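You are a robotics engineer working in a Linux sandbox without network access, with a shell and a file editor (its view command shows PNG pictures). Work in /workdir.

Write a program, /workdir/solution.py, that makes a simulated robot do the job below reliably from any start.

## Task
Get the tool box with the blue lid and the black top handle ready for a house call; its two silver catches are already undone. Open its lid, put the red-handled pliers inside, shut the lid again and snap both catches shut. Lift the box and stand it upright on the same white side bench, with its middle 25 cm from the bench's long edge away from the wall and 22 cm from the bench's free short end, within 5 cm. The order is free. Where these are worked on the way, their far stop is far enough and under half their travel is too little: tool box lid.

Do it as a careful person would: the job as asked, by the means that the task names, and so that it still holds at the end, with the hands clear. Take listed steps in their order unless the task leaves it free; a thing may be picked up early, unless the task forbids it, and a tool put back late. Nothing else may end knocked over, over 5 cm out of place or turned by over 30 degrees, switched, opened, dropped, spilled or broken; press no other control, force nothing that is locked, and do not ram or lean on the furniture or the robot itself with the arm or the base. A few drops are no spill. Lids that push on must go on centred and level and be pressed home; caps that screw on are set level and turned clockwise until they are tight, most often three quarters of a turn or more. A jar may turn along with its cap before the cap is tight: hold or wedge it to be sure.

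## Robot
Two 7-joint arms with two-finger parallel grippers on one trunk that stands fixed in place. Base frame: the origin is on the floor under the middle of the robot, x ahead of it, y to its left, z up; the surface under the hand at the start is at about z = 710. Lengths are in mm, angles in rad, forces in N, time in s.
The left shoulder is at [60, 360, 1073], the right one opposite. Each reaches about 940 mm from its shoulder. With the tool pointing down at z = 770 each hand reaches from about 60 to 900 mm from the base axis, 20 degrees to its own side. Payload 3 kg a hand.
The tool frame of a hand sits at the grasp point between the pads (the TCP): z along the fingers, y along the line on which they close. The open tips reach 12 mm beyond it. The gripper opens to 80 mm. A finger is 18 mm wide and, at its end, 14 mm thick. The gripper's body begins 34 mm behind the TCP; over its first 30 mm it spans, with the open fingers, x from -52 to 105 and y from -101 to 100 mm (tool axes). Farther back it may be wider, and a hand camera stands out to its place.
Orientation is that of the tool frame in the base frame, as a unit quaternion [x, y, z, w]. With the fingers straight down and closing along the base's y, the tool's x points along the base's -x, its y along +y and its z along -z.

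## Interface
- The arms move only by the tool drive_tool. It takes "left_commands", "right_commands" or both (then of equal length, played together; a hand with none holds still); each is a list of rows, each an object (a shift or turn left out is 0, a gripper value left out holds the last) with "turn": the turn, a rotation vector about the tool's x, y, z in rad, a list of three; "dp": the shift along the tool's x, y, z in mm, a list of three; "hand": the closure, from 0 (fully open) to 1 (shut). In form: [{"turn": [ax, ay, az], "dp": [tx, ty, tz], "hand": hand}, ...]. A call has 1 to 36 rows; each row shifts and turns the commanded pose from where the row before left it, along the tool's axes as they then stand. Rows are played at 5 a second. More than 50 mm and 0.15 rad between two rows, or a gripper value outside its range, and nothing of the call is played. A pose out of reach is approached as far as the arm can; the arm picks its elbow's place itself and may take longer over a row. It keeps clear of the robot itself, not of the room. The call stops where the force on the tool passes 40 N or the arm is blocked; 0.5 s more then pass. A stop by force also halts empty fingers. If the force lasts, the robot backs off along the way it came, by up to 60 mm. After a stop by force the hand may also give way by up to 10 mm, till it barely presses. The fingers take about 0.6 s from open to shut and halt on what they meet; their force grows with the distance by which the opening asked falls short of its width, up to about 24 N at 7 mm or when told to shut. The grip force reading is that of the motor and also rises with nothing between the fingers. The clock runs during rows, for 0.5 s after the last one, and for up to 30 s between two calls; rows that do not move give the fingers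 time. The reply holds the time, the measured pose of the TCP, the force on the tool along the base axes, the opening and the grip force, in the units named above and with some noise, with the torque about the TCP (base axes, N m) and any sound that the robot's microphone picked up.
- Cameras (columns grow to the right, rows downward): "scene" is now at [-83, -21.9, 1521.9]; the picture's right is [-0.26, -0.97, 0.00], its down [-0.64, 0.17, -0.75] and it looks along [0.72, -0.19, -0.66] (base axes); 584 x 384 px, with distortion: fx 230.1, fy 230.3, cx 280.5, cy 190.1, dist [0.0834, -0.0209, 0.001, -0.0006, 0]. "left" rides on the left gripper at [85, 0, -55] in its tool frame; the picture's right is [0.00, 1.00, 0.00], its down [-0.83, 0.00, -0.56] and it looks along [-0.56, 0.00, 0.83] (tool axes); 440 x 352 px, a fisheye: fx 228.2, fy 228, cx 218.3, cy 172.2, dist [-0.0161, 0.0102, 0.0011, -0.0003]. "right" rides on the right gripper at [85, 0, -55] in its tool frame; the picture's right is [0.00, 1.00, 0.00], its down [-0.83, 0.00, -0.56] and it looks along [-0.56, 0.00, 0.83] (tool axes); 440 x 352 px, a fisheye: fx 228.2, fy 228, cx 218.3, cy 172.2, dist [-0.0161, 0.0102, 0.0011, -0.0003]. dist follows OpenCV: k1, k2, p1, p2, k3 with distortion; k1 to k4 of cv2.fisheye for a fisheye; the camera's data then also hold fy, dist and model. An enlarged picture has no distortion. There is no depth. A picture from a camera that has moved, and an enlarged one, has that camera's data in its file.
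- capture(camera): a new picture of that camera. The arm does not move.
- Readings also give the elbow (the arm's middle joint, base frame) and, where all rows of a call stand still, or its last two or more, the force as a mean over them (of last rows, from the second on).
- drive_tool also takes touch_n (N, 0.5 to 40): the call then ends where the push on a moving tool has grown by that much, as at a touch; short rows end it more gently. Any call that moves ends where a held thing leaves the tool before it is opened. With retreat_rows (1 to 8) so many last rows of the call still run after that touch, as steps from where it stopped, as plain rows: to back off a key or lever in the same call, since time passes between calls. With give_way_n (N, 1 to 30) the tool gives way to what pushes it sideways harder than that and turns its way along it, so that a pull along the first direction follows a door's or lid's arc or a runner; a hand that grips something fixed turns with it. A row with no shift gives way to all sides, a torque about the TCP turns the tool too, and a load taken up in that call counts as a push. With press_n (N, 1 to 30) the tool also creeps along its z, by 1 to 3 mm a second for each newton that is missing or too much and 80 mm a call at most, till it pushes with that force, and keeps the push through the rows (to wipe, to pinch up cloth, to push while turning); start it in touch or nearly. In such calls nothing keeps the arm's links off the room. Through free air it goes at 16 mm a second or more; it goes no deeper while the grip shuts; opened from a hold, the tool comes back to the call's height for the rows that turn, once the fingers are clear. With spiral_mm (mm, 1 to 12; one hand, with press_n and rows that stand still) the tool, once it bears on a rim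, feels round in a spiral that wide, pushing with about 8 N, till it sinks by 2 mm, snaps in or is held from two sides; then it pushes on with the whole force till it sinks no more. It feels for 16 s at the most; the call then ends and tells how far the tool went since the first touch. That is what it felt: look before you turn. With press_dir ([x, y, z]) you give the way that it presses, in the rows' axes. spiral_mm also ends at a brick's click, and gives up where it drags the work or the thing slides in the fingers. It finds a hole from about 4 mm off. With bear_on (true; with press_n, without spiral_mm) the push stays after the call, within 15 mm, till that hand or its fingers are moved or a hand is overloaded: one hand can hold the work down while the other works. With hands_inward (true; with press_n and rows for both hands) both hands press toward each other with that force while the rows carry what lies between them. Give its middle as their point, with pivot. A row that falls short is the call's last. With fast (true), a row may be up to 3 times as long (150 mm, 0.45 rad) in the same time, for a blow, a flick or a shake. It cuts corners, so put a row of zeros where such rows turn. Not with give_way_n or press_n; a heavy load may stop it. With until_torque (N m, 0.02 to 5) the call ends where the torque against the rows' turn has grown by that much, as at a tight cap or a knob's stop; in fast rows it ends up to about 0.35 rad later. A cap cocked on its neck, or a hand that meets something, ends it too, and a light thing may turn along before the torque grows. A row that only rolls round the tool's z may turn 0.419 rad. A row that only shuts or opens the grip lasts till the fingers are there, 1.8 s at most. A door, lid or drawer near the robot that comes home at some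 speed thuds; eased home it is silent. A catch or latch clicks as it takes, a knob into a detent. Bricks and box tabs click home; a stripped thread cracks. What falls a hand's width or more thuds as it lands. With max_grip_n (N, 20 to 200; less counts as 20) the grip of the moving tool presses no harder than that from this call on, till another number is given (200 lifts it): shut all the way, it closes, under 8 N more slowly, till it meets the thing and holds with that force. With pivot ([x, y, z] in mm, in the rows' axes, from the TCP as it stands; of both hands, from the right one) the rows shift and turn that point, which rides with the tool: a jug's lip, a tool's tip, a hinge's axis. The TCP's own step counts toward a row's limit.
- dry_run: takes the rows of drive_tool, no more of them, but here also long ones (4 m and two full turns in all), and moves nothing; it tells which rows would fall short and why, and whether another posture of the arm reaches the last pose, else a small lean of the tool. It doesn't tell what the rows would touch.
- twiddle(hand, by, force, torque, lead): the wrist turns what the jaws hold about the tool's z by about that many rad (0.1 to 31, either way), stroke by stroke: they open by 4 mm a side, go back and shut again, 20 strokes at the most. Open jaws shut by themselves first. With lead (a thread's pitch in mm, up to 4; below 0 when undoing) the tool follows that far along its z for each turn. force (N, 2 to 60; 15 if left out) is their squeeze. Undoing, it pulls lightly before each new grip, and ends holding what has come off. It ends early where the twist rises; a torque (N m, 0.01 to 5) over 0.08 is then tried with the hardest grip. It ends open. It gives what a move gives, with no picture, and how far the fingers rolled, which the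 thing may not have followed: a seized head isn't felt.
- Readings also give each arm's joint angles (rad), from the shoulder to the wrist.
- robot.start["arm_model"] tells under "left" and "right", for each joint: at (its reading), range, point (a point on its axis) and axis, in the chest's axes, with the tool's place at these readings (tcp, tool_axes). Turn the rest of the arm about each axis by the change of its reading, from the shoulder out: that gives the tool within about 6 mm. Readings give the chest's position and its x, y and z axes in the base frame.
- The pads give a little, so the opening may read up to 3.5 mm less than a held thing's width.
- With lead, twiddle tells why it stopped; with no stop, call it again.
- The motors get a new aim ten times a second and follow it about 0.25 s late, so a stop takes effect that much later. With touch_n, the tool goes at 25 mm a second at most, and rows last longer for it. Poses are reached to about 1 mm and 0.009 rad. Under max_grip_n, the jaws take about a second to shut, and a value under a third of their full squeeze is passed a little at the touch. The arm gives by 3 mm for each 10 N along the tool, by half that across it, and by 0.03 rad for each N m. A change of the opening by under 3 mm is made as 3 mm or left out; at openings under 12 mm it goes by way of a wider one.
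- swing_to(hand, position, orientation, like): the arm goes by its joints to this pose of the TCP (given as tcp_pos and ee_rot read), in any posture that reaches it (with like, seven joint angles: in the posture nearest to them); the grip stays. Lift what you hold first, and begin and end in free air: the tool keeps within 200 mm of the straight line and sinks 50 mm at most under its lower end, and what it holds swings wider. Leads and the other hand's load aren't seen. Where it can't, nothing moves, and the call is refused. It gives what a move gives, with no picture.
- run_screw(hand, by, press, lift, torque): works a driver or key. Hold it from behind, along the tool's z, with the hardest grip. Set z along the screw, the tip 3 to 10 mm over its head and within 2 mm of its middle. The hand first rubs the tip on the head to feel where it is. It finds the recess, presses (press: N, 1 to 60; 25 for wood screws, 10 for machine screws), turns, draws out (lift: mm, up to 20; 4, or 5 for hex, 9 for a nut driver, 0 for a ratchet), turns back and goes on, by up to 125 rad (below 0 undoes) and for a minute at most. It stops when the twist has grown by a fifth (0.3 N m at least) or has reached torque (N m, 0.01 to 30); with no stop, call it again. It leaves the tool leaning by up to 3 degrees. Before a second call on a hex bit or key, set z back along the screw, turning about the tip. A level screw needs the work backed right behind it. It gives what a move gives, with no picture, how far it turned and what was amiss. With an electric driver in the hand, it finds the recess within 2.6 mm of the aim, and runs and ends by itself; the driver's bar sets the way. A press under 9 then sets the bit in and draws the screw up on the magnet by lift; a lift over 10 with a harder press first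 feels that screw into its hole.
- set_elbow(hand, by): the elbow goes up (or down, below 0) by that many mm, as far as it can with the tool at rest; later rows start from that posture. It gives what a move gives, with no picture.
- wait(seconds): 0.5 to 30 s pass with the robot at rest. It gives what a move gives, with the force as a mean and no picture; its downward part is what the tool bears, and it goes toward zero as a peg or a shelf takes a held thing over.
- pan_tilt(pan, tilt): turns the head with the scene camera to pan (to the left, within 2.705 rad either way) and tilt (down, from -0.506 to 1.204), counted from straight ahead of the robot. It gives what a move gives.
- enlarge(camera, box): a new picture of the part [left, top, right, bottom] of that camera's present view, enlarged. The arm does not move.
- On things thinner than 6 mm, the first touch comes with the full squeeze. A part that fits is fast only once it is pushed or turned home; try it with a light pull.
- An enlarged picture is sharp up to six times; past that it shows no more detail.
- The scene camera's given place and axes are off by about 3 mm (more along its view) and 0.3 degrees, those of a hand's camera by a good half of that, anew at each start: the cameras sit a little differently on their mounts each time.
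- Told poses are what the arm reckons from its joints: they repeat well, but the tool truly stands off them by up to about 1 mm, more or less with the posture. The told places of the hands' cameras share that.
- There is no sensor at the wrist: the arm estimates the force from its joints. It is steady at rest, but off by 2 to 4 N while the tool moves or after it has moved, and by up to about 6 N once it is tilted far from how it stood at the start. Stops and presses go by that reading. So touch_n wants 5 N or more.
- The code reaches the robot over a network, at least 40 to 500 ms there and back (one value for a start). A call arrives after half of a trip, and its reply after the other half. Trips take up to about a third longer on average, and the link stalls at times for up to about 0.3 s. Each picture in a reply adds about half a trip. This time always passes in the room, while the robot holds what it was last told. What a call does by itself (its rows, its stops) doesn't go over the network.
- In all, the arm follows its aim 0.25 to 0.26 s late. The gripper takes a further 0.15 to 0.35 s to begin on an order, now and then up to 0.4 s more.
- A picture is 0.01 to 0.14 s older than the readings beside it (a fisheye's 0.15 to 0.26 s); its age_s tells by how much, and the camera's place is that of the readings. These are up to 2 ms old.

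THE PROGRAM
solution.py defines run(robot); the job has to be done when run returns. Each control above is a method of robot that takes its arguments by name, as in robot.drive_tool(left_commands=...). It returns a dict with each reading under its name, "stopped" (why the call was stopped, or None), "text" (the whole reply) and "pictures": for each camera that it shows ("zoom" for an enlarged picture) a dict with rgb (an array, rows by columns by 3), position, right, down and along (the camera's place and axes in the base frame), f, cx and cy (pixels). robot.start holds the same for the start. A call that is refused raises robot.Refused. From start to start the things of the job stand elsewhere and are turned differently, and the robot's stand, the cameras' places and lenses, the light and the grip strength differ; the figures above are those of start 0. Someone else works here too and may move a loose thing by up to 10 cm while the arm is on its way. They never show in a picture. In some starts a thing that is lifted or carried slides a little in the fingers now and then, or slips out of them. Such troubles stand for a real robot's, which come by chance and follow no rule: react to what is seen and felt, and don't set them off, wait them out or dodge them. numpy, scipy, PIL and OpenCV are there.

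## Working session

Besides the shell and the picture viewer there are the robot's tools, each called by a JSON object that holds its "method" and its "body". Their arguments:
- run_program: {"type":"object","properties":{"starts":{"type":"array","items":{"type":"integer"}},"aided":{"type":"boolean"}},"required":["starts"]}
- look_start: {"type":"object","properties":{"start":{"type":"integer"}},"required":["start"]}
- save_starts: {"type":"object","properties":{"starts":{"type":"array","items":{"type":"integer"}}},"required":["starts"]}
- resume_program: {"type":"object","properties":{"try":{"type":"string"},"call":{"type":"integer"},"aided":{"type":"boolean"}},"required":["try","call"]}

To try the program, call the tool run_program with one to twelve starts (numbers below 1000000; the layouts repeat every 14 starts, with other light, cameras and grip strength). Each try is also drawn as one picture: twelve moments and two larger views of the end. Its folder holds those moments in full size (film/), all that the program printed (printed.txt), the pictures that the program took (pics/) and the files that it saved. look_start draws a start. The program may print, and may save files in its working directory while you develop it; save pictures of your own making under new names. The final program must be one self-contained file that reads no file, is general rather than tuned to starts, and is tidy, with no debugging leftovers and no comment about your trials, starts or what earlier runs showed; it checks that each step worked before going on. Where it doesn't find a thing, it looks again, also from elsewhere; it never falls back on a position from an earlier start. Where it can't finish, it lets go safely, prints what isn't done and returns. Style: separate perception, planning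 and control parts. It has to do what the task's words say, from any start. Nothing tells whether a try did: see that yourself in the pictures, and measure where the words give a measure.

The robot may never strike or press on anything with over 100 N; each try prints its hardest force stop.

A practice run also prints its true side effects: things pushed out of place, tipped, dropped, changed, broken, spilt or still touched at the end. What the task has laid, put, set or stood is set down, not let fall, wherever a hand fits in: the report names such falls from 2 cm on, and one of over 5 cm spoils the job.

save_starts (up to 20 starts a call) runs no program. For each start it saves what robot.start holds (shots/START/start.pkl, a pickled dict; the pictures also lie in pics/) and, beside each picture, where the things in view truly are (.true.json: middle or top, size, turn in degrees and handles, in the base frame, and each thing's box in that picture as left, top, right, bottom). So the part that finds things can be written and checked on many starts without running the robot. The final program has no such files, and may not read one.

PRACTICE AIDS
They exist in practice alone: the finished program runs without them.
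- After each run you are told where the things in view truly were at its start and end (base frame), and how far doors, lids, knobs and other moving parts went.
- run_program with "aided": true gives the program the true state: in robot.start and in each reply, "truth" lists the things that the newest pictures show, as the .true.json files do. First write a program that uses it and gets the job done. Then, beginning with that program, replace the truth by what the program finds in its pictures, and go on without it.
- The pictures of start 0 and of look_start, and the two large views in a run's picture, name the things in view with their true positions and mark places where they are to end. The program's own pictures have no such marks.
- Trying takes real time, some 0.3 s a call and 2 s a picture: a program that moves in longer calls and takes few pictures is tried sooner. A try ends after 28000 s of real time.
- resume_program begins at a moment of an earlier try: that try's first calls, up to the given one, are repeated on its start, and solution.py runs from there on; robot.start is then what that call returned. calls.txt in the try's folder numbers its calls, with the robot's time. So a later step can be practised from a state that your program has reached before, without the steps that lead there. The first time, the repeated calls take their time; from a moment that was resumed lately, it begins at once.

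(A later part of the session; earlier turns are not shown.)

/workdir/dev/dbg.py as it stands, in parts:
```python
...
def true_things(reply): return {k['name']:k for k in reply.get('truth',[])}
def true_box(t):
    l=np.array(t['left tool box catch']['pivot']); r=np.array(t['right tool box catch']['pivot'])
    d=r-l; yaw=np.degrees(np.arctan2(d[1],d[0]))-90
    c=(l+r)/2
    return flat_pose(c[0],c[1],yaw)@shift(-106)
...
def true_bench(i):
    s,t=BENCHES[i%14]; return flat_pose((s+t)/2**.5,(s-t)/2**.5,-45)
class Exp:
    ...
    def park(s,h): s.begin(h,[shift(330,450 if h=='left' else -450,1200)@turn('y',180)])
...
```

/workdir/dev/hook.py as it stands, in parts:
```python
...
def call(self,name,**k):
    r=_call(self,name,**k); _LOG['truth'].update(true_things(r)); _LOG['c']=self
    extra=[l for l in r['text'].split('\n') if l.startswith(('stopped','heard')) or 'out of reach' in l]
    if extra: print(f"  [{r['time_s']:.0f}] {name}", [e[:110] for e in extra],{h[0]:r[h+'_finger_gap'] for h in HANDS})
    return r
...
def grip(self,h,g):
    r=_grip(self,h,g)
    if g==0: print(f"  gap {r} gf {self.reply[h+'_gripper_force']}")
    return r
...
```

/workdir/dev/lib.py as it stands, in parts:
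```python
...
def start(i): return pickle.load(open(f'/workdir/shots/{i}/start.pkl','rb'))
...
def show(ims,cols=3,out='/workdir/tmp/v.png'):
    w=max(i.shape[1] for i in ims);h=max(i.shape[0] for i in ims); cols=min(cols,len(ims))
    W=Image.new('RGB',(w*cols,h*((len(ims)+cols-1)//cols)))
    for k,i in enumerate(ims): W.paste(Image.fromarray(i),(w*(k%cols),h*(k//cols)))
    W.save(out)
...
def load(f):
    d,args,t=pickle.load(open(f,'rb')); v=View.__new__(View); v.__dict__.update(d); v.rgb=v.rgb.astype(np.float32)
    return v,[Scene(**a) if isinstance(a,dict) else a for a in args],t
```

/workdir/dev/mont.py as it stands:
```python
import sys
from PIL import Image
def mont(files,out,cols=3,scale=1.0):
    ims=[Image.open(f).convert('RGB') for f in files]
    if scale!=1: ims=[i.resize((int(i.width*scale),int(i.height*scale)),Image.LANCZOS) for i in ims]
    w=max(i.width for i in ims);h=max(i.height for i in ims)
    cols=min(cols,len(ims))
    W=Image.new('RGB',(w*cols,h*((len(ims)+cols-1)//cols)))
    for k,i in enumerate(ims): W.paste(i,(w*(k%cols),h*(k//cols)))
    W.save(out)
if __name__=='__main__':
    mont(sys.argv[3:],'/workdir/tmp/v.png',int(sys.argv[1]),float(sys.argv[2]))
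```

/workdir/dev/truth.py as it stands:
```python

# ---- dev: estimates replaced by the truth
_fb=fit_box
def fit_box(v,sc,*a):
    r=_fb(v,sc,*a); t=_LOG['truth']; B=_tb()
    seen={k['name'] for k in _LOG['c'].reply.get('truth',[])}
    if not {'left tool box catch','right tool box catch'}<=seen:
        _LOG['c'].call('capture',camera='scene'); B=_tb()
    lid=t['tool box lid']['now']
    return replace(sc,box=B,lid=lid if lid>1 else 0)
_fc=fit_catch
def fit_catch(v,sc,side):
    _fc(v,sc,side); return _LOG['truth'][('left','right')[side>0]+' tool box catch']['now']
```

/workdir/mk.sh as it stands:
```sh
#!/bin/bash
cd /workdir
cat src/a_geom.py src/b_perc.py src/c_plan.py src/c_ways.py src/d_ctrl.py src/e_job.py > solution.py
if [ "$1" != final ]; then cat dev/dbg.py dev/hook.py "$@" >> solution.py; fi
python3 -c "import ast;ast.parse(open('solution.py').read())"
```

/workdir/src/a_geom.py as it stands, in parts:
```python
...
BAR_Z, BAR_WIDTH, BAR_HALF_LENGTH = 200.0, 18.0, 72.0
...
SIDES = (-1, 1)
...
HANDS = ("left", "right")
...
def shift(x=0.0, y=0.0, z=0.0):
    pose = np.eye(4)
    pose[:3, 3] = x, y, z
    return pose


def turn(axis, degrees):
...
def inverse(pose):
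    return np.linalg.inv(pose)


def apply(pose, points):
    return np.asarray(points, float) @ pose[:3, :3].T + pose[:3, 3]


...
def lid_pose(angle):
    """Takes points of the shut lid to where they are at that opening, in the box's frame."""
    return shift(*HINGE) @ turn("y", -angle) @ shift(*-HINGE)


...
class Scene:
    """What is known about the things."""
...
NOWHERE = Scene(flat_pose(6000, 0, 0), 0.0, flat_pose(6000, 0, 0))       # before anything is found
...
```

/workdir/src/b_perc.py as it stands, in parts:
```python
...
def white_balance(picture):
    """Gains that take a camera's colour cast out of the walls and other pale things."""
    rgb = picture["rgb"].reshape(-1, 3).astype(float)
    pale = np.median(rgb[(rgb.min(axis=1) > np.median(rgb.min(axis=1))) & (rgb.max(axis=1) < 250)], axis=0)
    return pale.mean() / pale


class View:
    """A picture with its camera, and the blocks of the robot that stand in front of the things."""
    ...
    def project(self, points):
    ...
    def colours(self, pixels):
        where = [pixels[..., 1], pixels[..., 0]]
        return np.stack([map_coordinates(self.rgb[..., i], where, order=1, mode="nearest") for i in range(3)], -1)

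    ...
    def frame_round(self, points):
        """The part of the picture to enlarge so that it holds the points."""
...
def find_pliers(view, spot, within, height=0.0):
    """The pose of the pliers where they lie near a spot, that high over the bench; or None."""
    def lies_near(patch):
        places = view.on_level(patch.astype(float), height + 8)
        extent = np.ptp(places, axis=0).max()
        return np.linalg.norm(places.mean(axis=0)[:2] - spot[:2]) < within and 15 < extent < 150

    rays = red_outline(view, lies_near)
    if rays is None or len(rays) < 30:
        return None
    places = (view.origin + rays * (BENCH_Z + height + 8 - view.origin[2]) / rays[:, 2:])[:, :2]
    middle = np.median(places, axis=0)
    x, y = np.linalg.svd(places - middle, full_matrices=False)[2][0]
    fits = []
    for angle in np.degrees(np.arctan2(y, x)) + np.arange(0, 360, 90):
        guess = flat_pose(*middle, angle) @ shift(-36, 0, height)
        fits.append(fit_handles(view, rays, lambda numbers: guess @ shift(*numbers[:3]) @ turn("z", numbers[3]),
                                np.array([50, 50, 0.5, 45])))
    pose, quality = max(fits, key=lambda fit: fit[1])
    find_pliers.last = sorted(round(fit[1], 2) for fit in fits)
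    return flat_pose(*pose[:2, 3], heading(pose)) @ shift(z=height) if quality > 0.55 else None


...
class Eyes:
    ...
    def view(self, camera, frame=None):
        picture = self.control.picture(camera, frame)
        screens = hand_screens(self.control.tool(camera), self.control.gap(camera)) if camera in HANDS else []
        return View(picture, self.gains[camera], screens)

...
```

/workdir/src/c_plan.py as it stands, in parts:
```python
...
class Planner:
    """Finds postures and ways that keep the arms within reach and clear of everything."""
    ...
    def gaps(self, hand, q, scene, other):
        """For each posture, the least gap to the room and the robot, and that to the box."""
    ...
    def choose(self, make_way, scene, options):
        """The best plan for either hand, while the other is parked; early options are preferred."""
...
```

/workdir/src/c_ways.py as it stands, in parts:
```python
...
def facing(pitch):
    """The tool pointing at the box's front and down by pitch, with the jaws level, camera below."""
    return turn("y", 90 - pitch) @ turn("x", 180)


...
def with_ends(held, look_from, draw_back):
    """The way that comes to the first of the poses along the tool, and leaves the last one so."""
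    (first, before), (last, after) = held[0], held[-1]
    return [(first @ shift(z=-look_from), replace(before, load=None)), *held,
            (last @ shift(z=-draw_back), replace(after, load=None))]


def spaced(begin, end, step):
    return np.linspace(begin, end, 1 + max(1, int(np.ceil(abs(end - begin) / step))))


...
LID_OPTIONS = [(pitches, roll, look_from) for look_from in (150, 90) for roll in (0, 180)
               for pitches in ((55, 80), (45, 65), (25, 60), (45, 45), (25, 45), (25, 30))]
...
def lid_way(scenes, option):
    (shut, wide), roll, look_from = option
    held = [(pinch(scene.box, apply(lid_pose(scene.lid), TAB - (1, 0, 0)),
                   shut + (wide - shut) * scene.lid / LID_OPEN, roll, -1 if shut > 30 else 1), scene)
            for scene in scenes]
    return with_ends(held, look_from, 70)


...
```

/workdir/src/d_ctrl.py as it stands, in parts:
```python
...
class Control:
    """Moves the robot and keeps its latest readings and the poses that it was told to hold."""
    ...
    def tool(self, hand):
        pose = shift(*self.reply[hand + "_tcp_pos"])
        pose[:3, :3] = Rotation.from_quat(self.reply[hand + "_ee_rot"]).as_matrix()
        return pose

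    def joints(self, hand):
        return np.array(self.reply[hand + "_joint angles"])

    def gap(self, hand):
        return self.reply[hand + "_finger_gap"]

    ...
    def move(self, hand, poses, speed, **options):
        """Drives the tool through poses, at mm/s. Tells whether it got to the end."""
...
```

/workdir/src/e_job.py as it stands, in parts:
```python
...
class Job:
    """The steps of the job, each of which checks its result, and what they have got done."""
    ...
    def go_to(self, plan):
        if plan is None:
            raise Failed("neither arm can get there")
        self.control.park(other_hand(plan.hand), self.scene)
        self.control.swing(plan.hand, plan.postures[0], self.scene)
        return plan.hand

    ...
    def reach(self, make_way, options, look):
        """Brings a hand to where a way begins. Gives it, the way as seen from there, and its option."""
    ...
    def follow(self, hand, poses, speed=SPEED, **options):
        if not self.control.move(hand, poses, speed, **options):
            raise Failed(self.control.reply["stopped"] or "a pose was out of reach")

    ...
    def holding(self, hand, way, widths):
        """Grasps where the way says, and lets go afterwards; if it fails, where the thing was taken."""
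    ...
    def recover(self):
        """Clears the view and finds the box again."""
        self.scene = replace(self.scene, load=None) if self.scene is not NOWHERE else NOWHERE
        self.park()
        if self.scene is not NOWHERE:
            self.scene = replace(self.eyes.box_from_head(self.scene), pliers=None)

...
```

{"method": "resume_program", "body": {"try": "023_start2", "call": 58, "aided": true}}

```text
start 2: the program ran to its end; ended at 108 s after 7 calls; force stops 0; side effects: none; picture: runs/025_start2/film.png
truly, at the start (base frame, mm): tool box lid middle [699.0, 102.0, 874.0], turned to -0.0 degrees (shut 0.0, open 105.0); pliers middle [390.0, -222.0, 718.0], turned 75.0 degrees; tool box middle [698.0, 102.0, 771.0], turned -45.0 degrees; left tool box catch middle [529.0, 92.0, 796.0], turned to 90.0 degrees (shut 0.0, open 90.0); right tool box catch middle [687.0, -67.0, 796.0], turned to 90.0 degrees (shut 0.0, open 90.0); white side bench top [566.0, -71.0, 710.0], turned -135.0 degrees
truly, at the end (base frame, mm): tool box lid middle [822.0, 225.0, 926.0], turned to 105.0 degrees (shut 0.0, open 105.0); pliers middle [541.0, -167.0, 777.0], turned 25.0 degrees; tool box middle [700.0, 103.0, 771.0], turned -45.0 degrees; left tool box catch middle [531.0, 93.0, 796.0], turned to 90.0 degrees (shut 0.0, open 90.0); right tool box catch middle [689.0, -66.0, 796.0], turned to 90.0 degrees (shut 0.0, open 90.0); white side bench top [566.0, -71.0, 710.0], turned -135.0 degrees; portable television middle [795.0, -324.0, 835.0], turned -135.0 degrees
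truly, parts that move: tool box lid turns from 0 (shut) to 105 (open) degrees: -0 at the start, -0 to 105 on the way, 105 at the end; left tool box catch turns from 0 (shut) to 90 (open) degrees: 90 at the start, 90 to 90 on the way, 90 at the end; right tool box catch turns from 0 (shut) to 90 (open) degrees: 90 at the start, 90 to 90 on the way, 90 at the end
start 103.1 52.9 (array([22.5,  8.7,  9.2]), 1, array([454. ,   9.9, 156. ]))
move 104.6 52.9 (array([22.3,  9. ,  9. ]), 1, array([409.4,   3.5, 156. ]))
move 106.0 52.9 (array([22.8,  8.6,  9.6]), 1, array([367. ,  -3.5, 156. ]))
  [108] drive_tool ['heard: thud', 'stopped in row 4 (left hand): the held thing left the tool; the commanded pose is now the measured one'] {'l': 17.8, 'r': 79.9}
move 107.5 17.8 (array([-57.6,  34.6,  86.7]), 64, array([326. ,  75.7,  79. ]))
```

```bash
cd /workdir && cat > dev/x6.py <<'E'
_survey=Job.survey
def survey(self):
    _survey(self); B=self.scene.box; self.stowed=True
    way=[(B@shift(180,0,150)@facing(30),self.scene),(B@shift(125,0,150)@facing(30),self.scene)]
    h=self.go_to(self.planner.choose(lambda s,o:way,self.scene,[(0,)]))
    self.control.move(h,[B@shift(45,0,150)@facing(30),B@shift(180,0,150)@facing(30)],40)
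    self.recover()
Job.survey=survey
E
sed -i 's/sorted(round(fit\[1\], 2) for fit in fits)/sorted(round(float(fit[1]), 2) for fit in fits)/' src/b_perc.py; ./mk.sh dev/truth.py dev/x6.py
```

```text
(no output)
```

{"method": "run_program", "body": {"starts": [16], "aided": true}}

```text
start 16: the program ran to its end; ended at 156 s after 85 calls; force stops 1, the hardest at 40 N; side effects: none; picture: runs/026_start16/film.png
truly, at the start (base frame, mm): tool box lid middle [699.0, 102.0, 874.0], turned to -0.0 degrees (shut 0.0, open 105.0); pliers middle [390.0, -222.0, 718.0], turned 75.0 degrees; tool box middle [698.0, 102.0, 771.0], turned -45.0 degrees; left tool box catch middle [529.0, 92.0, 796.0], turned to 90.0 degrees (shut 0.0, open 90.0); right tool box catch middle [687.0, -67.0, 796.0], turned to 90.0 degrees (shut 0.0, open 90.0); white side bench top [566.0, -71.0, 710.0], turned -135.0 degrees
truly, at the end (base frame, mm): tool box lid middle [544.0, -129.0, 874.0], turned to -0.0 degrees (shut 0.0, open 105.0); pliers middle [390.0, -222.0, 718.0], turned 75.0 degrees; tool box middle [544.0, -130.0, 771.0], turned -46.0 degrees; left tool box catch middle [389.0, -124.0, 828.0], turned to 0.0 degrees (shut 0.0, open 90.0); right tool box catch middle [546.0, -284.0, 828.0], turned to 0.0 degrees (shut 0.0, open 90.0); white side bench top [566.0, -71.0, 710.0], turned -135.0 degrees
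truly, parts that move: tool box lid turns from 0 (shut) to 105 (open) degrees: -0 at the start, -0 to 0.2 on the way, -0 at the end; left tool box catch turns from 0 (shut) to 90 (open) degrees: 90 at the start, -0 to 90 on the way, 0 at the end; right tool box catch turns from 0 (shut) to 90 (open) degrees: 90 at the start, -0 to 90 on the way, 0 at the end
 #2 scene box 0.76 dz 4.2 lid 0.0 prior 4.9,4.6,0.2deg fit 4.7,2.8,-0.2deg true lid -0.0
[6] plan right 2.3 [0]
  [18] drive_tool ['stopped in row 17 (right hand): the force on the tool passed its limit at 40 N (the readings are from after th'] {'l': 79.9, 'r': 79.9}
 #4 scene box 0.71 dz 4.4 lid 0.0 prior 4.6,4.8,0.4deg fit 4.8,2.8,-0.1deg true lid -0.0
[26] plan right 0.3 [62, 0, 130]
 #5 right box 0.83 dz 3.7 lid 0.0 prior -0.0,-0.0,-0.0deg fit 4.0,-1.1,0.6deg true lid -0.0
 #5 catch -1 86.0 true 90.0
  gap 35.9 gf 33.3
[47] plan left 0.3 [35, 0, 90]
 #6 left box 0.84 dz 4.2 lid 0.0 prior -1.1,0.7,-0.2deg fit 1.2,2.1,0.2deg true lid -0.0
 #6 catch -1 2.9 true 8.4
  [65] drive_tool ['heard: click'] {'l': 53.2, 'r': 79.9}
  gap 53.2 gf 32.3
 #7 left box 0.83 dz 4.4 lid 0.0 prior 0.4,0.0,0.2deg fit 1.5,1.9,0.4deg true lid -0.0
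 #7 catch -1 -5.0 true 0.0
[70] plan right 0.5 [50, 0, 130]
 #8 right box 0.95 dz 2.7 lid 0.0 prior -0.0,-0.0,-0.0deg fit 5.6,1.3,0.3deg true lid -0.0
 #8 catch 1 86.1 true 90.0
  gap 35.9 gf 32.3
[96] plan right 0.4 [35, 0, 90]
 #9 right box 0.87 dz 3.4 lid 0.0 prior -0.0,-0.0,-0.0deg fit 3.4,-0.1,0.3deg true lid -0.0
 #9 catch 1 5.5 true 8.9
  [108] drive_tool ['heard: click'] {'l': 79.9, 'r': 54.5}
  gap 54.5 gf 31.8
 #10 right box 0.76 dz 4.4 lid 0.0 prior -0.0,-0.0,-0.0deg fit 3.6,-2.5,0.2deg true lid -0.0
 #10 catch 1 -3.2 true 0.0
[113] plan left 0.1 [True, 0, 90]
 #11 left box 0.91 dz 1.9 lid 0.0 prior -0.0,-0.0,-0.0deg fit 0.3,3.1,0.1deg true lid -0.0
  gap 17.8 gf 34.0
 #13 scene box 0.83 dz 3.2 lid 0.0 prior 2.4,9.4,0.2deg fit 5.4,1.9,-0.2deg true lid -0.0
The tool box is packed, latched and in its place.
```

```bash
cd /workdir && python3 - <<'E'
exec(open('/workdir/dev/lib.py').read())
for f in sorted(glob.glob('runs/026_start16/*_box.pkl')):
    v,a,t=load(f); print(f[-10:],t['tool box']['centre'],t['tool box']['yaw'],t['tool box']['tilt'], apply(inverse(true_bench(2)),true_box(t)[:3,3]))
E
```

```text
02_box.pkl [698.0, 102.0, 771.0] -45.0 0 [172.1 520.9   0. ]
04_box.pkl [740.0, 142.0, 771.0] -45.0 0 [173.5 578.9   0. ]
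05_box.pkl [740.0, 142.0, 771.0] -45.0 0 [173.5 578.9   0. ]
06_box.pkl [739.0, 141.0, 771.0] -45.0 0 [172.8 577.8   0. ]
07_box.pkl [739.0, 142.0, 771.0] -45.0 0 [172.8 578.2   0. ]
08_box.pkl [739.0, 142.0, 771.0] -45.0 0 [172.8 578.2   0. ]
09_box.pkl [739.0, 141.0, 771.0] -46.0 0 [172.8 578.2   0. ]
10_box.pkl [739.0, 141.0, 771.0] -46.0 0 [172.8 578.2   0. ]
11_box.pkl [739.0, 141.0, 771.0] -46.0 0 [172.8 578.2   0. ]
13_box.pkl [544.0, -130.0, 771.0] -46.0 0 [226.5 248.3   0. ]
```

View /workdir/runs/026_start16/film.png

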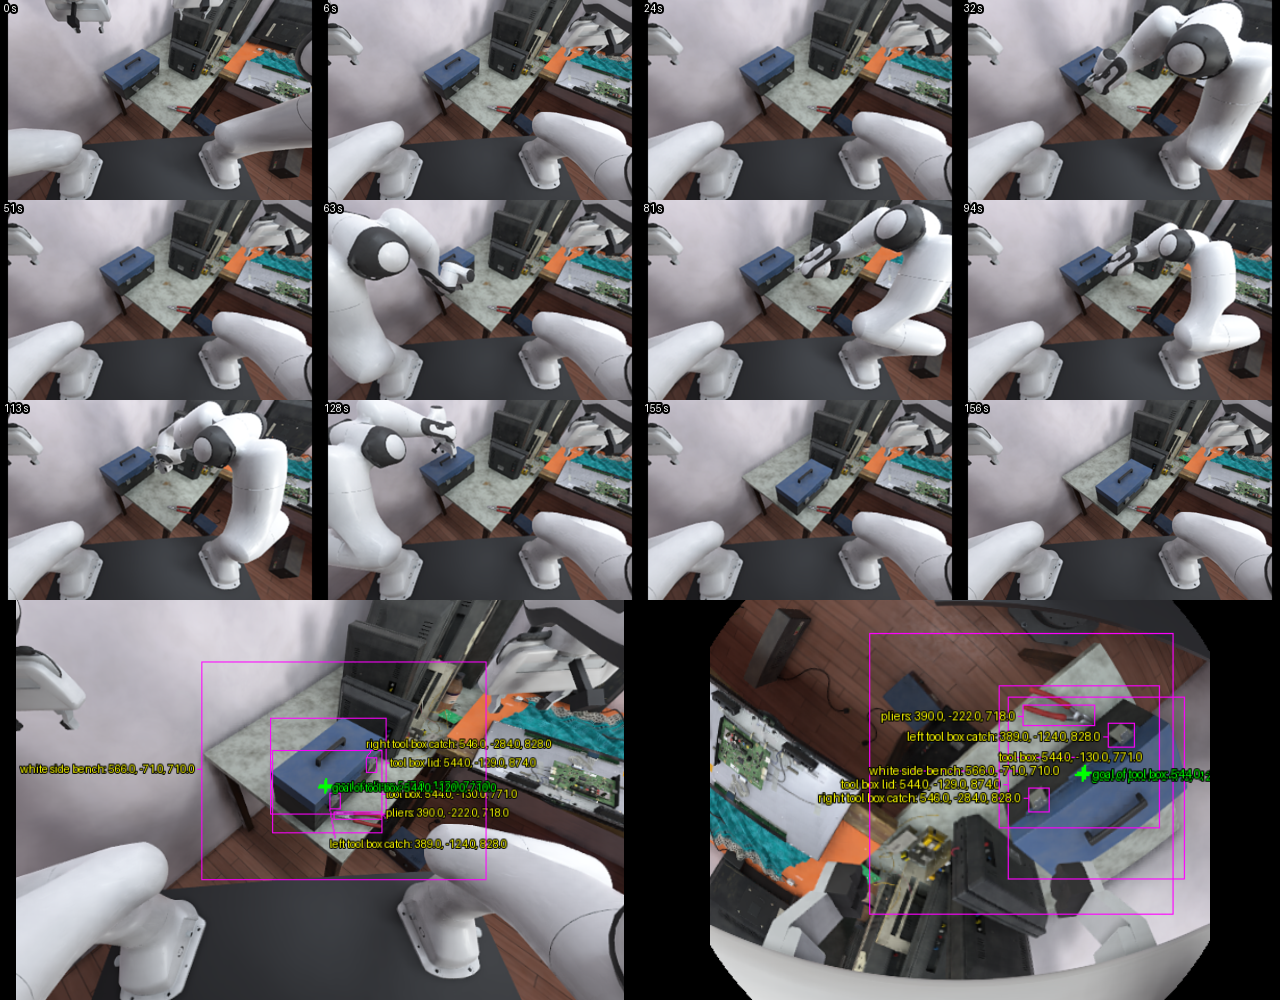

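```bash
cd /workdir && head -16 runs/026_start16/calls.txt; cat > dev/x7.py <<'E'
def run(robot):
    P=Planner(pickle.load(open('/workdir/shots/2/start.pkl','rb'))); c=Control(robot,P); h='right'
    c.call('capture',camera='scene'); B=true_box(true_things(c.reply)); sc=Scene(true_bench(2),504,B)
    for x in (125,110,100,85,70,60,52,45):
        ok=c.move(h,[B@shift(x,0,150)@facing(30)],40); c.call('capture',camera='scene'); t=true_things(c.reply)
        print(x,(inverse(B)@c.tool(h))[:3,3],np.array(c.reply[h+'_force'])@B[:3,:3],c.joints(h).round(2).tolist(),t['tool box']['centre'],t['tool box']['tilt'],P.gaps(h,c.joints(h),sc,c.joints('left'))[0])
        if not ok: break
E
./mk.sh dev/x7.py
```

```text
1 2.1 s swing_to
2 3.7 s swing_to
3 4.8 s pan_tilt
4 5.9 s wait
5 6.0 s capture
6 6.2 s enlarge
7 9.8 s swing_to
8 11.8 s swing_to
9 13.8 s swing_to
10 17.8 s drive_tool
11 19.7 s swing_to
12 21.6 s swing_to
13 23.7 s swing_to
14 24.8 s pan_tilt
15 25.9 s wait
16 26.0 s capture
```

{"method": "resume_program", "body": {"try": "026_start16", "call": 9, "aided": true}}

```text
start 16: the program ran to its end; ended at 21 s after 11 calls; force stops 1, the hardest at 40 N; side effects: field box was dragged, not carried; picture: runs/027_start16/film.png
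truly, at the start (base frame, mm): tool box lid middle [699.0, 102.0, 874.0], turned to -0.0 degrees (shut 0.0, open 105.0); pliers middle [390.0, -222.0, 718.0], turned 75.0 degrees; tool box middle [698.0, 102.0, 771.0], turned -45.0 degrees; left tool box catch middle [529.0, 92.0, 796.0], turned to 90.0 degrees (shut 0.0, open 90.0); right tool box catch middle [687.0, -67.0, 796.0], turned to 90.0 degrees (shut 0.0, open 90.0); white side bench top [566.0, -71.0, 710.0], turned -135.0 degrees
truly, at the end (base frame, mm): tool box lid middle [721.0, 124.0, 874.0], turned to -0.0 degrees (shut 0.0, open 105.0); pliers middle [390.0, -222.0, 718.0], turned 75.0 degrees; tool box middle [721.0, 123.0, 771.0], turned -45.0 degrees; left tool box catch middle [552.0, 113.0, 796.0], turned to 90.0 degrees (shut 0.0, open 90.0); right tool box catch middle [710.0, -46.0, 796.0], turned to 90.0 degrees (shut 0.0, open 90.0); white side bench top [566.0, -71.0, 710.0], turned -135.0 degrees; portable television middle [795.0, -324.0, 835.0], turned -135.0 degrees
truly, parts that move: tool box lid turns from 0 (shut) to 105 (open) degrees: -0 at the start, -0 to -0 on the way, -0 at the end; left tool box catch turns from 0 (shut) to 90 (open) degrees: 90 at the start, 90 to 90 on the way, 90 at the end; right tool box catch turns from 0 (shut) to 90 (open) degrees: 90 at the start, 90 to 90 on the way, 90 at the end
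125 [125.1  -0.2 149.6] [0.1 1.7 1.4] [1.29, 0.7, -0.71, 2.01, 2.64, 0.61, -2.38] [698.0, 102.0, 771.0] 0 [78.4]
110 [112.1   0.4 149. ] [5.7 0.3 0.9] [1.27, 0.73, -0.7, 1.96, 2.63, 0.59, -2.35] [701.0, 104.0, 771.0] 0 [78.7]
100 [101.9   0.3 149.5] [4.9 1.7 1.6] [1.26, 0.75, -0.69, 1.92, 2.63, 0.57, -2.33] [708.0, 111.0, 771.0] 0 [75.8]
85 [ 86.6   0.4 149.5] [6.1 1.4 1.1] [1.25, 0.78, -0.68, 1.86, 2.61, 0.55, -2.3] [719.0, 122.0, 771.0] 0 [61.5]
  [20] drive_tool ['stopped in row 2 (right hand): the force on the tool passed its limit at 40 N (the readings are from after the'] {'l': 79.9, 'r': 79.9}
70 [ 84.9   0.9 149.4] [1.  1.4 1.4] [1.25, 0.79, -0.68, 1.85, 2.61, 0.55, -2.29] [721.0, 123.0, 771.0] 0 [59.8]
```

```bash
cd /workdir && cat > dev/x7.py <<'E'
def run(robot):
    job=Job(robot); job.survey(); c=job.control; B=job.scene.box
    sc=job.scene; op=((45,45),0,150)
    mk=lambda s,o: lid_way([replace(s,lid=a) for a in spaced(0,40,5)],o)
    hand,way,op=job.reach(mk,LID_OPTIONS,job.eyes.box_from_hand)
    with job.holding(hand,way,(60,75)):
        for pose,s in way[2:-1]+way[1:-2][::-1]:
            ok=c.move(hand,[pose],30); c.call('capture',camera='scene'); t=true_things(c.reply)
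            print(round(s.lid),np.array(c.reply[hand+'_force'])@B[:3,:3],c.gap(hand),t['tool box lid']['now'],apply(inverse(B),t['tool box']['centre']),t['tool box']['tilt'])
            if not ok: break
    # look at the fingertips of the right hand with the left camera
    job.park()
    sc=replace(sc,bench=NOWHERE.bench)
    T=shift(380,-30,1150)@turn('x',-90)@turn('z',0)
    job.go_to(job.planner.follow('right',[(T,sc)],c.joints('left'),option=(0,)))
    c.grip('right',80)
    v=job.eyes.view('scene'); 
    job.eyes.view('scene',v.frame_round(apply(T,[(0,50,20),(0,-50,-30)])))
    job.eyes.view('right',[260,200,370,288])
E
./mk.sh dev/truth.py dev/x7.py
```

```text
(no output)
```

{"method": "run_program", "body": {"starts": [1], "aided": true}}

```text
start 1: the program ran to its end; ended at 63 s after 38 calls; force stops 1, the hardest at 42 N; side effects: none; picture: runs/028_start1/film.png
truly, at the start (base frame, mm): tool box lid middle [823.0, 73.0, 874.0], turned to -0.0 degrees (shut 0.0, open 105.0); pliers middle [463.0, -81.0, 718.0], turned 52.0 degrees; tool box middle [822.0, 73.0, 771.0], turned -45.0 degrees; left tool box catch middle [653.0, 62.0, 796.0], turned to 90.0 degrees (shut 0.0, open 90.0); right tool box catch middle [811.0, -96.0, 796.0], turned to 90.0 degrees (shut 0.0, open 90.0); white side bench top [530.0, -177.0, 710.0], turned -135.0 degrees
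truly, at the end (base frame, mm): tool box lid middle [817.0, 63.0, 874.0], turned to -0.0 degrees (shut 0.0, open 105.0); pliers middle [463.0, -81.0, 718.0], turned 52.0 degrees; tool box middle [817.0, 63.0, 771.0], turned -45.0 degrees; left tool box catch middle [648.0, 52.0, 796.0], turned to 90.0 degrees (shut 0.0, open 90.0); right tool box catch middle [806.0, -106.0, 796.0], turned to 90.0 degrees (shut 0.0, open 90.0); white side bench top [530.0, -177.0, 710.0], turned -135.0 degrees
truly, parts that move: tool box lid turns from 0 (shut) to 105 (open) degrees: -0 at the start, -0 to 27.4 on the way, -0 at the end; left tool box catch turns from 0 (shut) to 90 (open) degrees: 90 at the start, 90 to 90 on the way, 90 at the end; right tool box catch turns from 0 (shut) to 90 (open) degrees: 90 at the start, 90 to 90 on the way, 90 at the end
 #2 scene box 0.77 dz 3.5 lid 0.0 prior -3.2,3.2,0.2deg fit -2.6,0.8,0.2deg true lid -0.0
[8] plan right 0.2 [(55, 80), 0, 150]
 #3 right box 0.81 dz 3.2 lid 0.0 prior 0.0,0.0,-0.0deg fit -0.2,-1.3,0.5deg true lid -0.0
  gap 70.0 gf 21.1
5 [ 3.  -1.8 -4.6] 70.0 4.7 [ 3.8  0.7 61. ] 0
10 [-0.6 -0.9 -3.1] 70.0 9.7 [ 3.8  0.7 61. ] 0
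15 [10.2 -0.4 -2.4] 70.0 14.5 [ 5.2  0.7 61. ] 0
20 [19.4 -1.3 -2.2] 70.0 19.4 [ 9.5  2.2 61. ] 0
25 [33.8 -2.6  5.6] 70.0 25.5 [15.1  2.2 61. ] 0
  [40] drive_tool ['stopped in row 3 (right hand): the force on the tool passed its limit at 42 N (the readings are from after the'] {'l': 80.0, 'r': 70.0}
30 [ 6.2 -1.1 -0.1] 70.0 27.4 [15.8  2.9 61. ] 0
  [43] drive_tool ['heard: thud'] {'l': 80.0, 'r': 80.0}
[50] plan right 1.6 [0]
```

```bash
cd /workdir && ls runs/028_start1/pics/*.png; python3 dev/mont.py 2 1.6 $(ls runs/028_start1/pics/*zoom.png | tail -2)
```

```text
runs/028_start1/pics/000_left.png
runs/028_start1/pics/000_right.png
runs/028_start1/pics/000_scene.png
runs/028_start1/pics/006_scene.png
runs/028_start1/pics/007_zoom.png
runs/028_start1/pics/012_right.png
runs/028_start1/pics/019_scene.png
runs/028_start1/pics/021_scene.png
runs/028_start1/pics/023_scene.png
runs/028_start1/pics/025_scene.png
runs/028_start1/pics/027_scene.png
runs/028_start1/pics/029_scene.png
runs/028_start1/pics/043_scene.png
runs/028_start1/pics/044_zoom.png
runs/028_start1/pics/045_zoom.png
```

View /workdir/tmp/v.png

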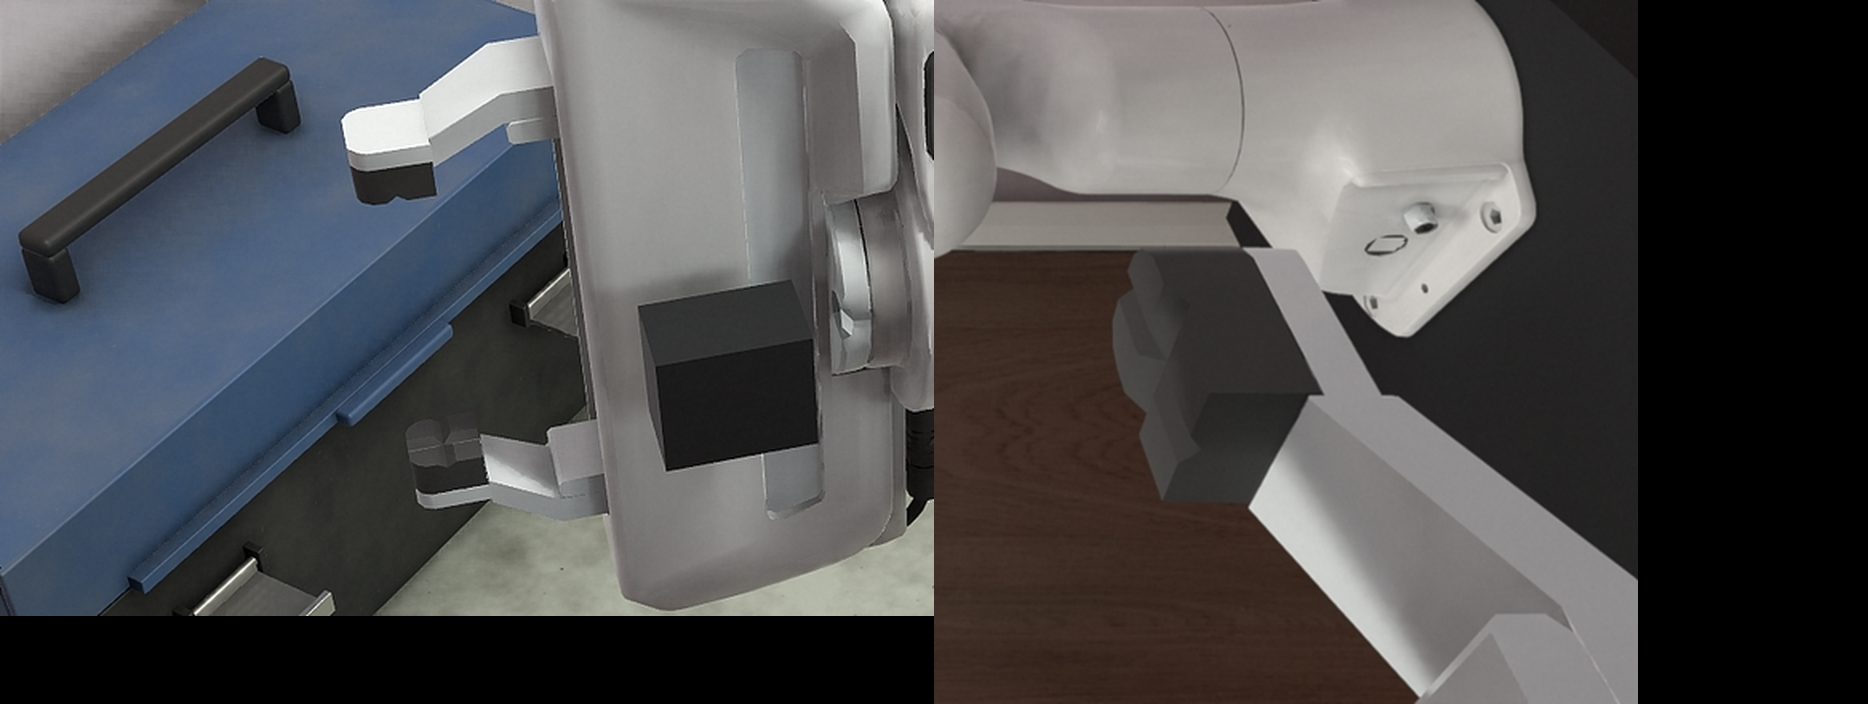

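```bash
cd /workdir && cat > dev/x7.py <<'E'
def run(robot):
    job=Job(robot); job.survey(); c=job.control
    def rep(hand,tag,B):
        c.call('capture',camera='scene'); t=true_things(c.reply)
        print(tag,np.array(c.reply[hand+'_force'])@B[:3,:3],c.gap(hand),'lid',t['tool box lid']['now'],(inverse(B)@true_box(t))[:3,3],t['tool box']['yaw'],t['tool box']['tilt'])
    mk=lambda s,o: lid_way([replace(s,box=s.box@shift(a)) for a in spaced(0,30,10)],o)
    with suppress(Failed):
        hand,way,op=job.reach(mk,[((25,30),180,150)],job.eyes.box_from_hand); B=job.scene.box
        with job.holding(hand,way,(60,75)):
            rep(hand,'grip',B)
            for pose,s in way[2:-1]:
                ok=c.move(hand,[pose],15); rep(hand,'tab',B)
                if not ok: break
    for lid,speed in ((0,25),(5,25),(5,65)):
        job.recover()
        def mk(s,roll):
            g=shift(0,0,BAR_Z-3)@turn('x',180)@turn('z',roll[0])
            return with_ends([(s.box@g,s)]+[(s.box@shift(a)@lid_pose(lid)@g,replace(s,box=s.box@shift(a))) for a in (0,30,60)]+[(s.box@shift(60)@g,replace(s,box=s.box@shift(60)))],110,90)
        with suppress(Failed):
            hand,way,op=job.reach(mk,[(90,),(-90,)],job.eyes.box_from_hand); B=job.scene.box
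            with job.holding(hand,way,(10,25)):
                for pose,s in way[2:-1]:
                    ok=c.move(hand,[pose],speed); rep(hand,f'bar {lid} {speed}',B)
                job.scene=way[-1][1]
E
./mk.sh dev/truth.py dev/x7.py
```

```text
(no output)
```

{"method": "run_program", "body": {"starts": [1,11], "aided": true}}

```text
start 1: the program ran to its end; ended at 63 s after 40 calls; force stops 0; side effects: none; picture: runs/029_start1/film.png
truly, at the start (base frame, mm): tool box lid middle [823.0, 73.0, 874.0], turned to -0.0 degrees (shut 0.0, open 105.0); pliers middle [463.0, -81.0, 718.0], turned 52.0 degrees; tool box middle [822.0, 73.0, 771.0], turned -45.0 degrees; left tool box catch middle [653.0, 62.0, 796.0], turned to 90.0 degrees (shut 0.0, open 90.0); right tool box catch middle [811.0, -96.0, 796.0], turned to 90.0 degrees (shut 0.0, open 90.0); white side bench top [530.0, -177.0, 710.0], turned -135.0 degrees
truly, at the end (base frame, mm): tool box lid middle [804.0, 56.0, 874.0], turned to -0.0 degrees (shut 0.0, open 105.0); pliers middle [463.0, -81.0, 718.0], turned 52.0 degrees; tool box middle [804.0, 56.0, 771.0], turned -45.0 degrees; left tool box catch middle [635.0, 44.0, 796.0], turned to 90.0 degrees (shut 0.0, open 90.0); right tool box catch middle [794.0, -113.0, 796.0], turned to 90.0 degrees (shut 0.0, open 90.0); white side bench top [530.0, -177.0, 710.0], turned -135.0 degrees
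truly, parts that move: tool box lid turns from 0 (shut) to 105 (open) degrees: -0 at the start, -0 to -0 on the way, -0 at the end; left tool box catch turns from 0 (shut) to 90 (open) degrees: 90 at the start, 90 to 90 on the way, 90 at the end; right tool box catch turns from 0 (shut) to 90 (open) degrees: 90 at the start, 90 to 90 on the way, 90 at the end
 #2 scene box 0.77 dz 3.5 lid 0.0 prior -3.2,3.2,0.2deg fit -2.6,0.8,0.2deg true lid -0.0
[7] plan left 0.5 [(25, 30), 180, 150]
 #3 left box 0.78 dz 3.9 lid 0.0 prior 0.0,0.0,-0.0deg fit 0.7,-5.2,0.4deg true lid -0.0
  gap 70.0 gf 21.0
grip [2.8 1.4 5. ] 70.0 lid -0.0 [-0.7  0.7  0. ] -45.0 0
tab [-4.5  0.3  5.6] 70.0 lid -0.0 [ 4.2 -1.4  0. ] -45.0 0
tab [-4.9 -2.8  5.7] 70.0 lid -0.0 [14.9 -2.   0. ] -45.0 0
tab [-4.2 -1.7  4.6] 70.0 lid -0.0 [24.4 -1.3  0. ] -45.0 0
 #5 scene box 0.77 dz 3.2 lid 0.0 prior -3.1,4.8,-0.7deg fit -2.6,1.8,-0.2deg true lid -0.0
 #7 scene box 0.77 dz 3.2 lid 0.0 prior -2.9,4.9,-0.0deg fit -2.6,1.8,-0.2deg true lid -0.0
 #9 scene box 0.78 dz 3.2 lid 0.0 prior -2.9,4.9,-0.0deg fit -2.6,1.8,-0.2deg true lid -0.0

start 11: the program ran to its end; ended at 41 s after 31 calls; force stops 0; side effects: none; picture: runs/029_start11/film.png
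truly, at the start (base frame, mm): tool box lid middle [878.0, 200.0, 874.0], turned to -0.0 degrees (shut 0.0, open 105.0); pliers middle [688.0, 52.0, 718.0], turned 149.0 degrees; tool box middle [878.0, 199.0, 771.0], turned -45.0 degrees; left tool box catch middle [709.0, 189.0, 796.0], turned to 90.0 degrees (shut 0.0, open 90.0); right tool box catch middle [867.0, 30.0, 796.0], turned to 90.0 degrees (shut 0.0, open 90.0); white side bench top [601.0, -35.0, 710.0], turned -135.0 degrees; portable television middle [830.0, -288.0, 835.0], turned -135.0 degrees; small black monitor middle [960.0, -317.0, 910.0], turned -135.0 degrees
truly, at the end (base frame, mm): tool box lid middle [879.0, 200.0, 874.0], turned to -0.0 degrees (shut 0.0, open 105.0); pliers middle [688.0, 52.0, 718.0], turned 149.0 degrees; tool box middle [878.0, 199.0, 771.0], turned -45.0 degrees; left tool box catch middle [709.0, 189.0, 796.0], turned to 90.0 degrees (shut 0.0, open 90.0); right tool box catch middle [868.0, 30.0, 796.0], turned to 90.0 degrees (shut 0.0, open 90.0); white side bench top [601.0, -35.0, 710.0], turned -135.0 degrees
truly, parts that move: tool box lid turns from 0 (shut) to 105 (open) degrees: -0 at the start, -0 to -0 on the way, -0 at the end; left tool box catch turns from 0 (shut) to 90 (open) degrees: 90 at the start, 90 to 90 on the way, 90 at the end; right tool box catch turns from 0 (shut) to 90 (open) degrees: 90 at the start, 90 to 90 on the way, 90 at the end
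 #2 scene box 0.77 dz 5.3 lid 0.0 prior 4.8,11.4,-0.0deg fit 5.9,6.5,-0.4deg true lid -0.0
[9] plan left 0.4 [(25, 30), 180, 150]
 #3 left box 0.72 dz 4.9 lid 0.0 prior 0.0,-0.0,-0.0deg fit 1.6,1.7,0.1deg true lid -0.0
  [23] drive_tool ['stopped in row 9 (left hand): the force on the tool changed by as much as was asked; the commanded pose now li'] {'l': 80.0, 'r': 80.0}
 #5 scene box 0.76 dz 5.3 lid 0.0 prior 4.8,11.4,-0.0deg fit 5.8,6.6,-0.4deg true lid -0.0
 #7 scene box 0.76 dz 5.3 lid 0.0 prior 4.8,11.4,-0.0deg fit 5.8,6.6,-0.4deg true lid -0.0
 #9 scene box 0.76 dz 5.4 lid 0.0 prior 4.8,11.4,-0.0deg fit 5.8,6.6,-0.4deg true lid -0.0
```

```bash
cd /workdir && cat > tmp/c1.py <<'E'
exec(open('/workdir/dev/lib.py').read())
def tool_of(st,h):
    p=shift(*st[h+'_tcp_pos']); p[:3,:3]=Rotation.from_quat(st[h+'_ee_rot']).as_matrix(); return p
xs=np.arange(-14,14,.1); 
ims=[]; mean=0; n=0
ys=np.arange(34,64,.1); zs=np.arange(-24,18,.1)
for i in range(54):
    st=start(i)
    for h in HANDS:
        v=View(st['pictures'][h],white_balance(st['pictures'][h])); T=tool_of(st,h)
        row=[]
        for side in SIDES:
            Y,Z=np.meshgrid(side*ys[::side],zs[::-1]); pts=apply(T,np.stack([np.full_like(Y,9),Y,Z],-1))
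            row.append(v.colours(v.project(pts)))
        im=np.hstack(row); mean=mean+im; n+=1
        if i<5 or (i==16): ims.append(im.clip(0,255).astype(np.uint8))
ims=ims[:11]+[(mean/n).astype(np.uint8)]
for im in ims:
    im[180,:]=(255,255,0); im[:,139]=(255,255,0); im[:,460]=(255,255,0)
show(ims,3)
E
python3 tmp/c1.py
```

```text
(no output)
```

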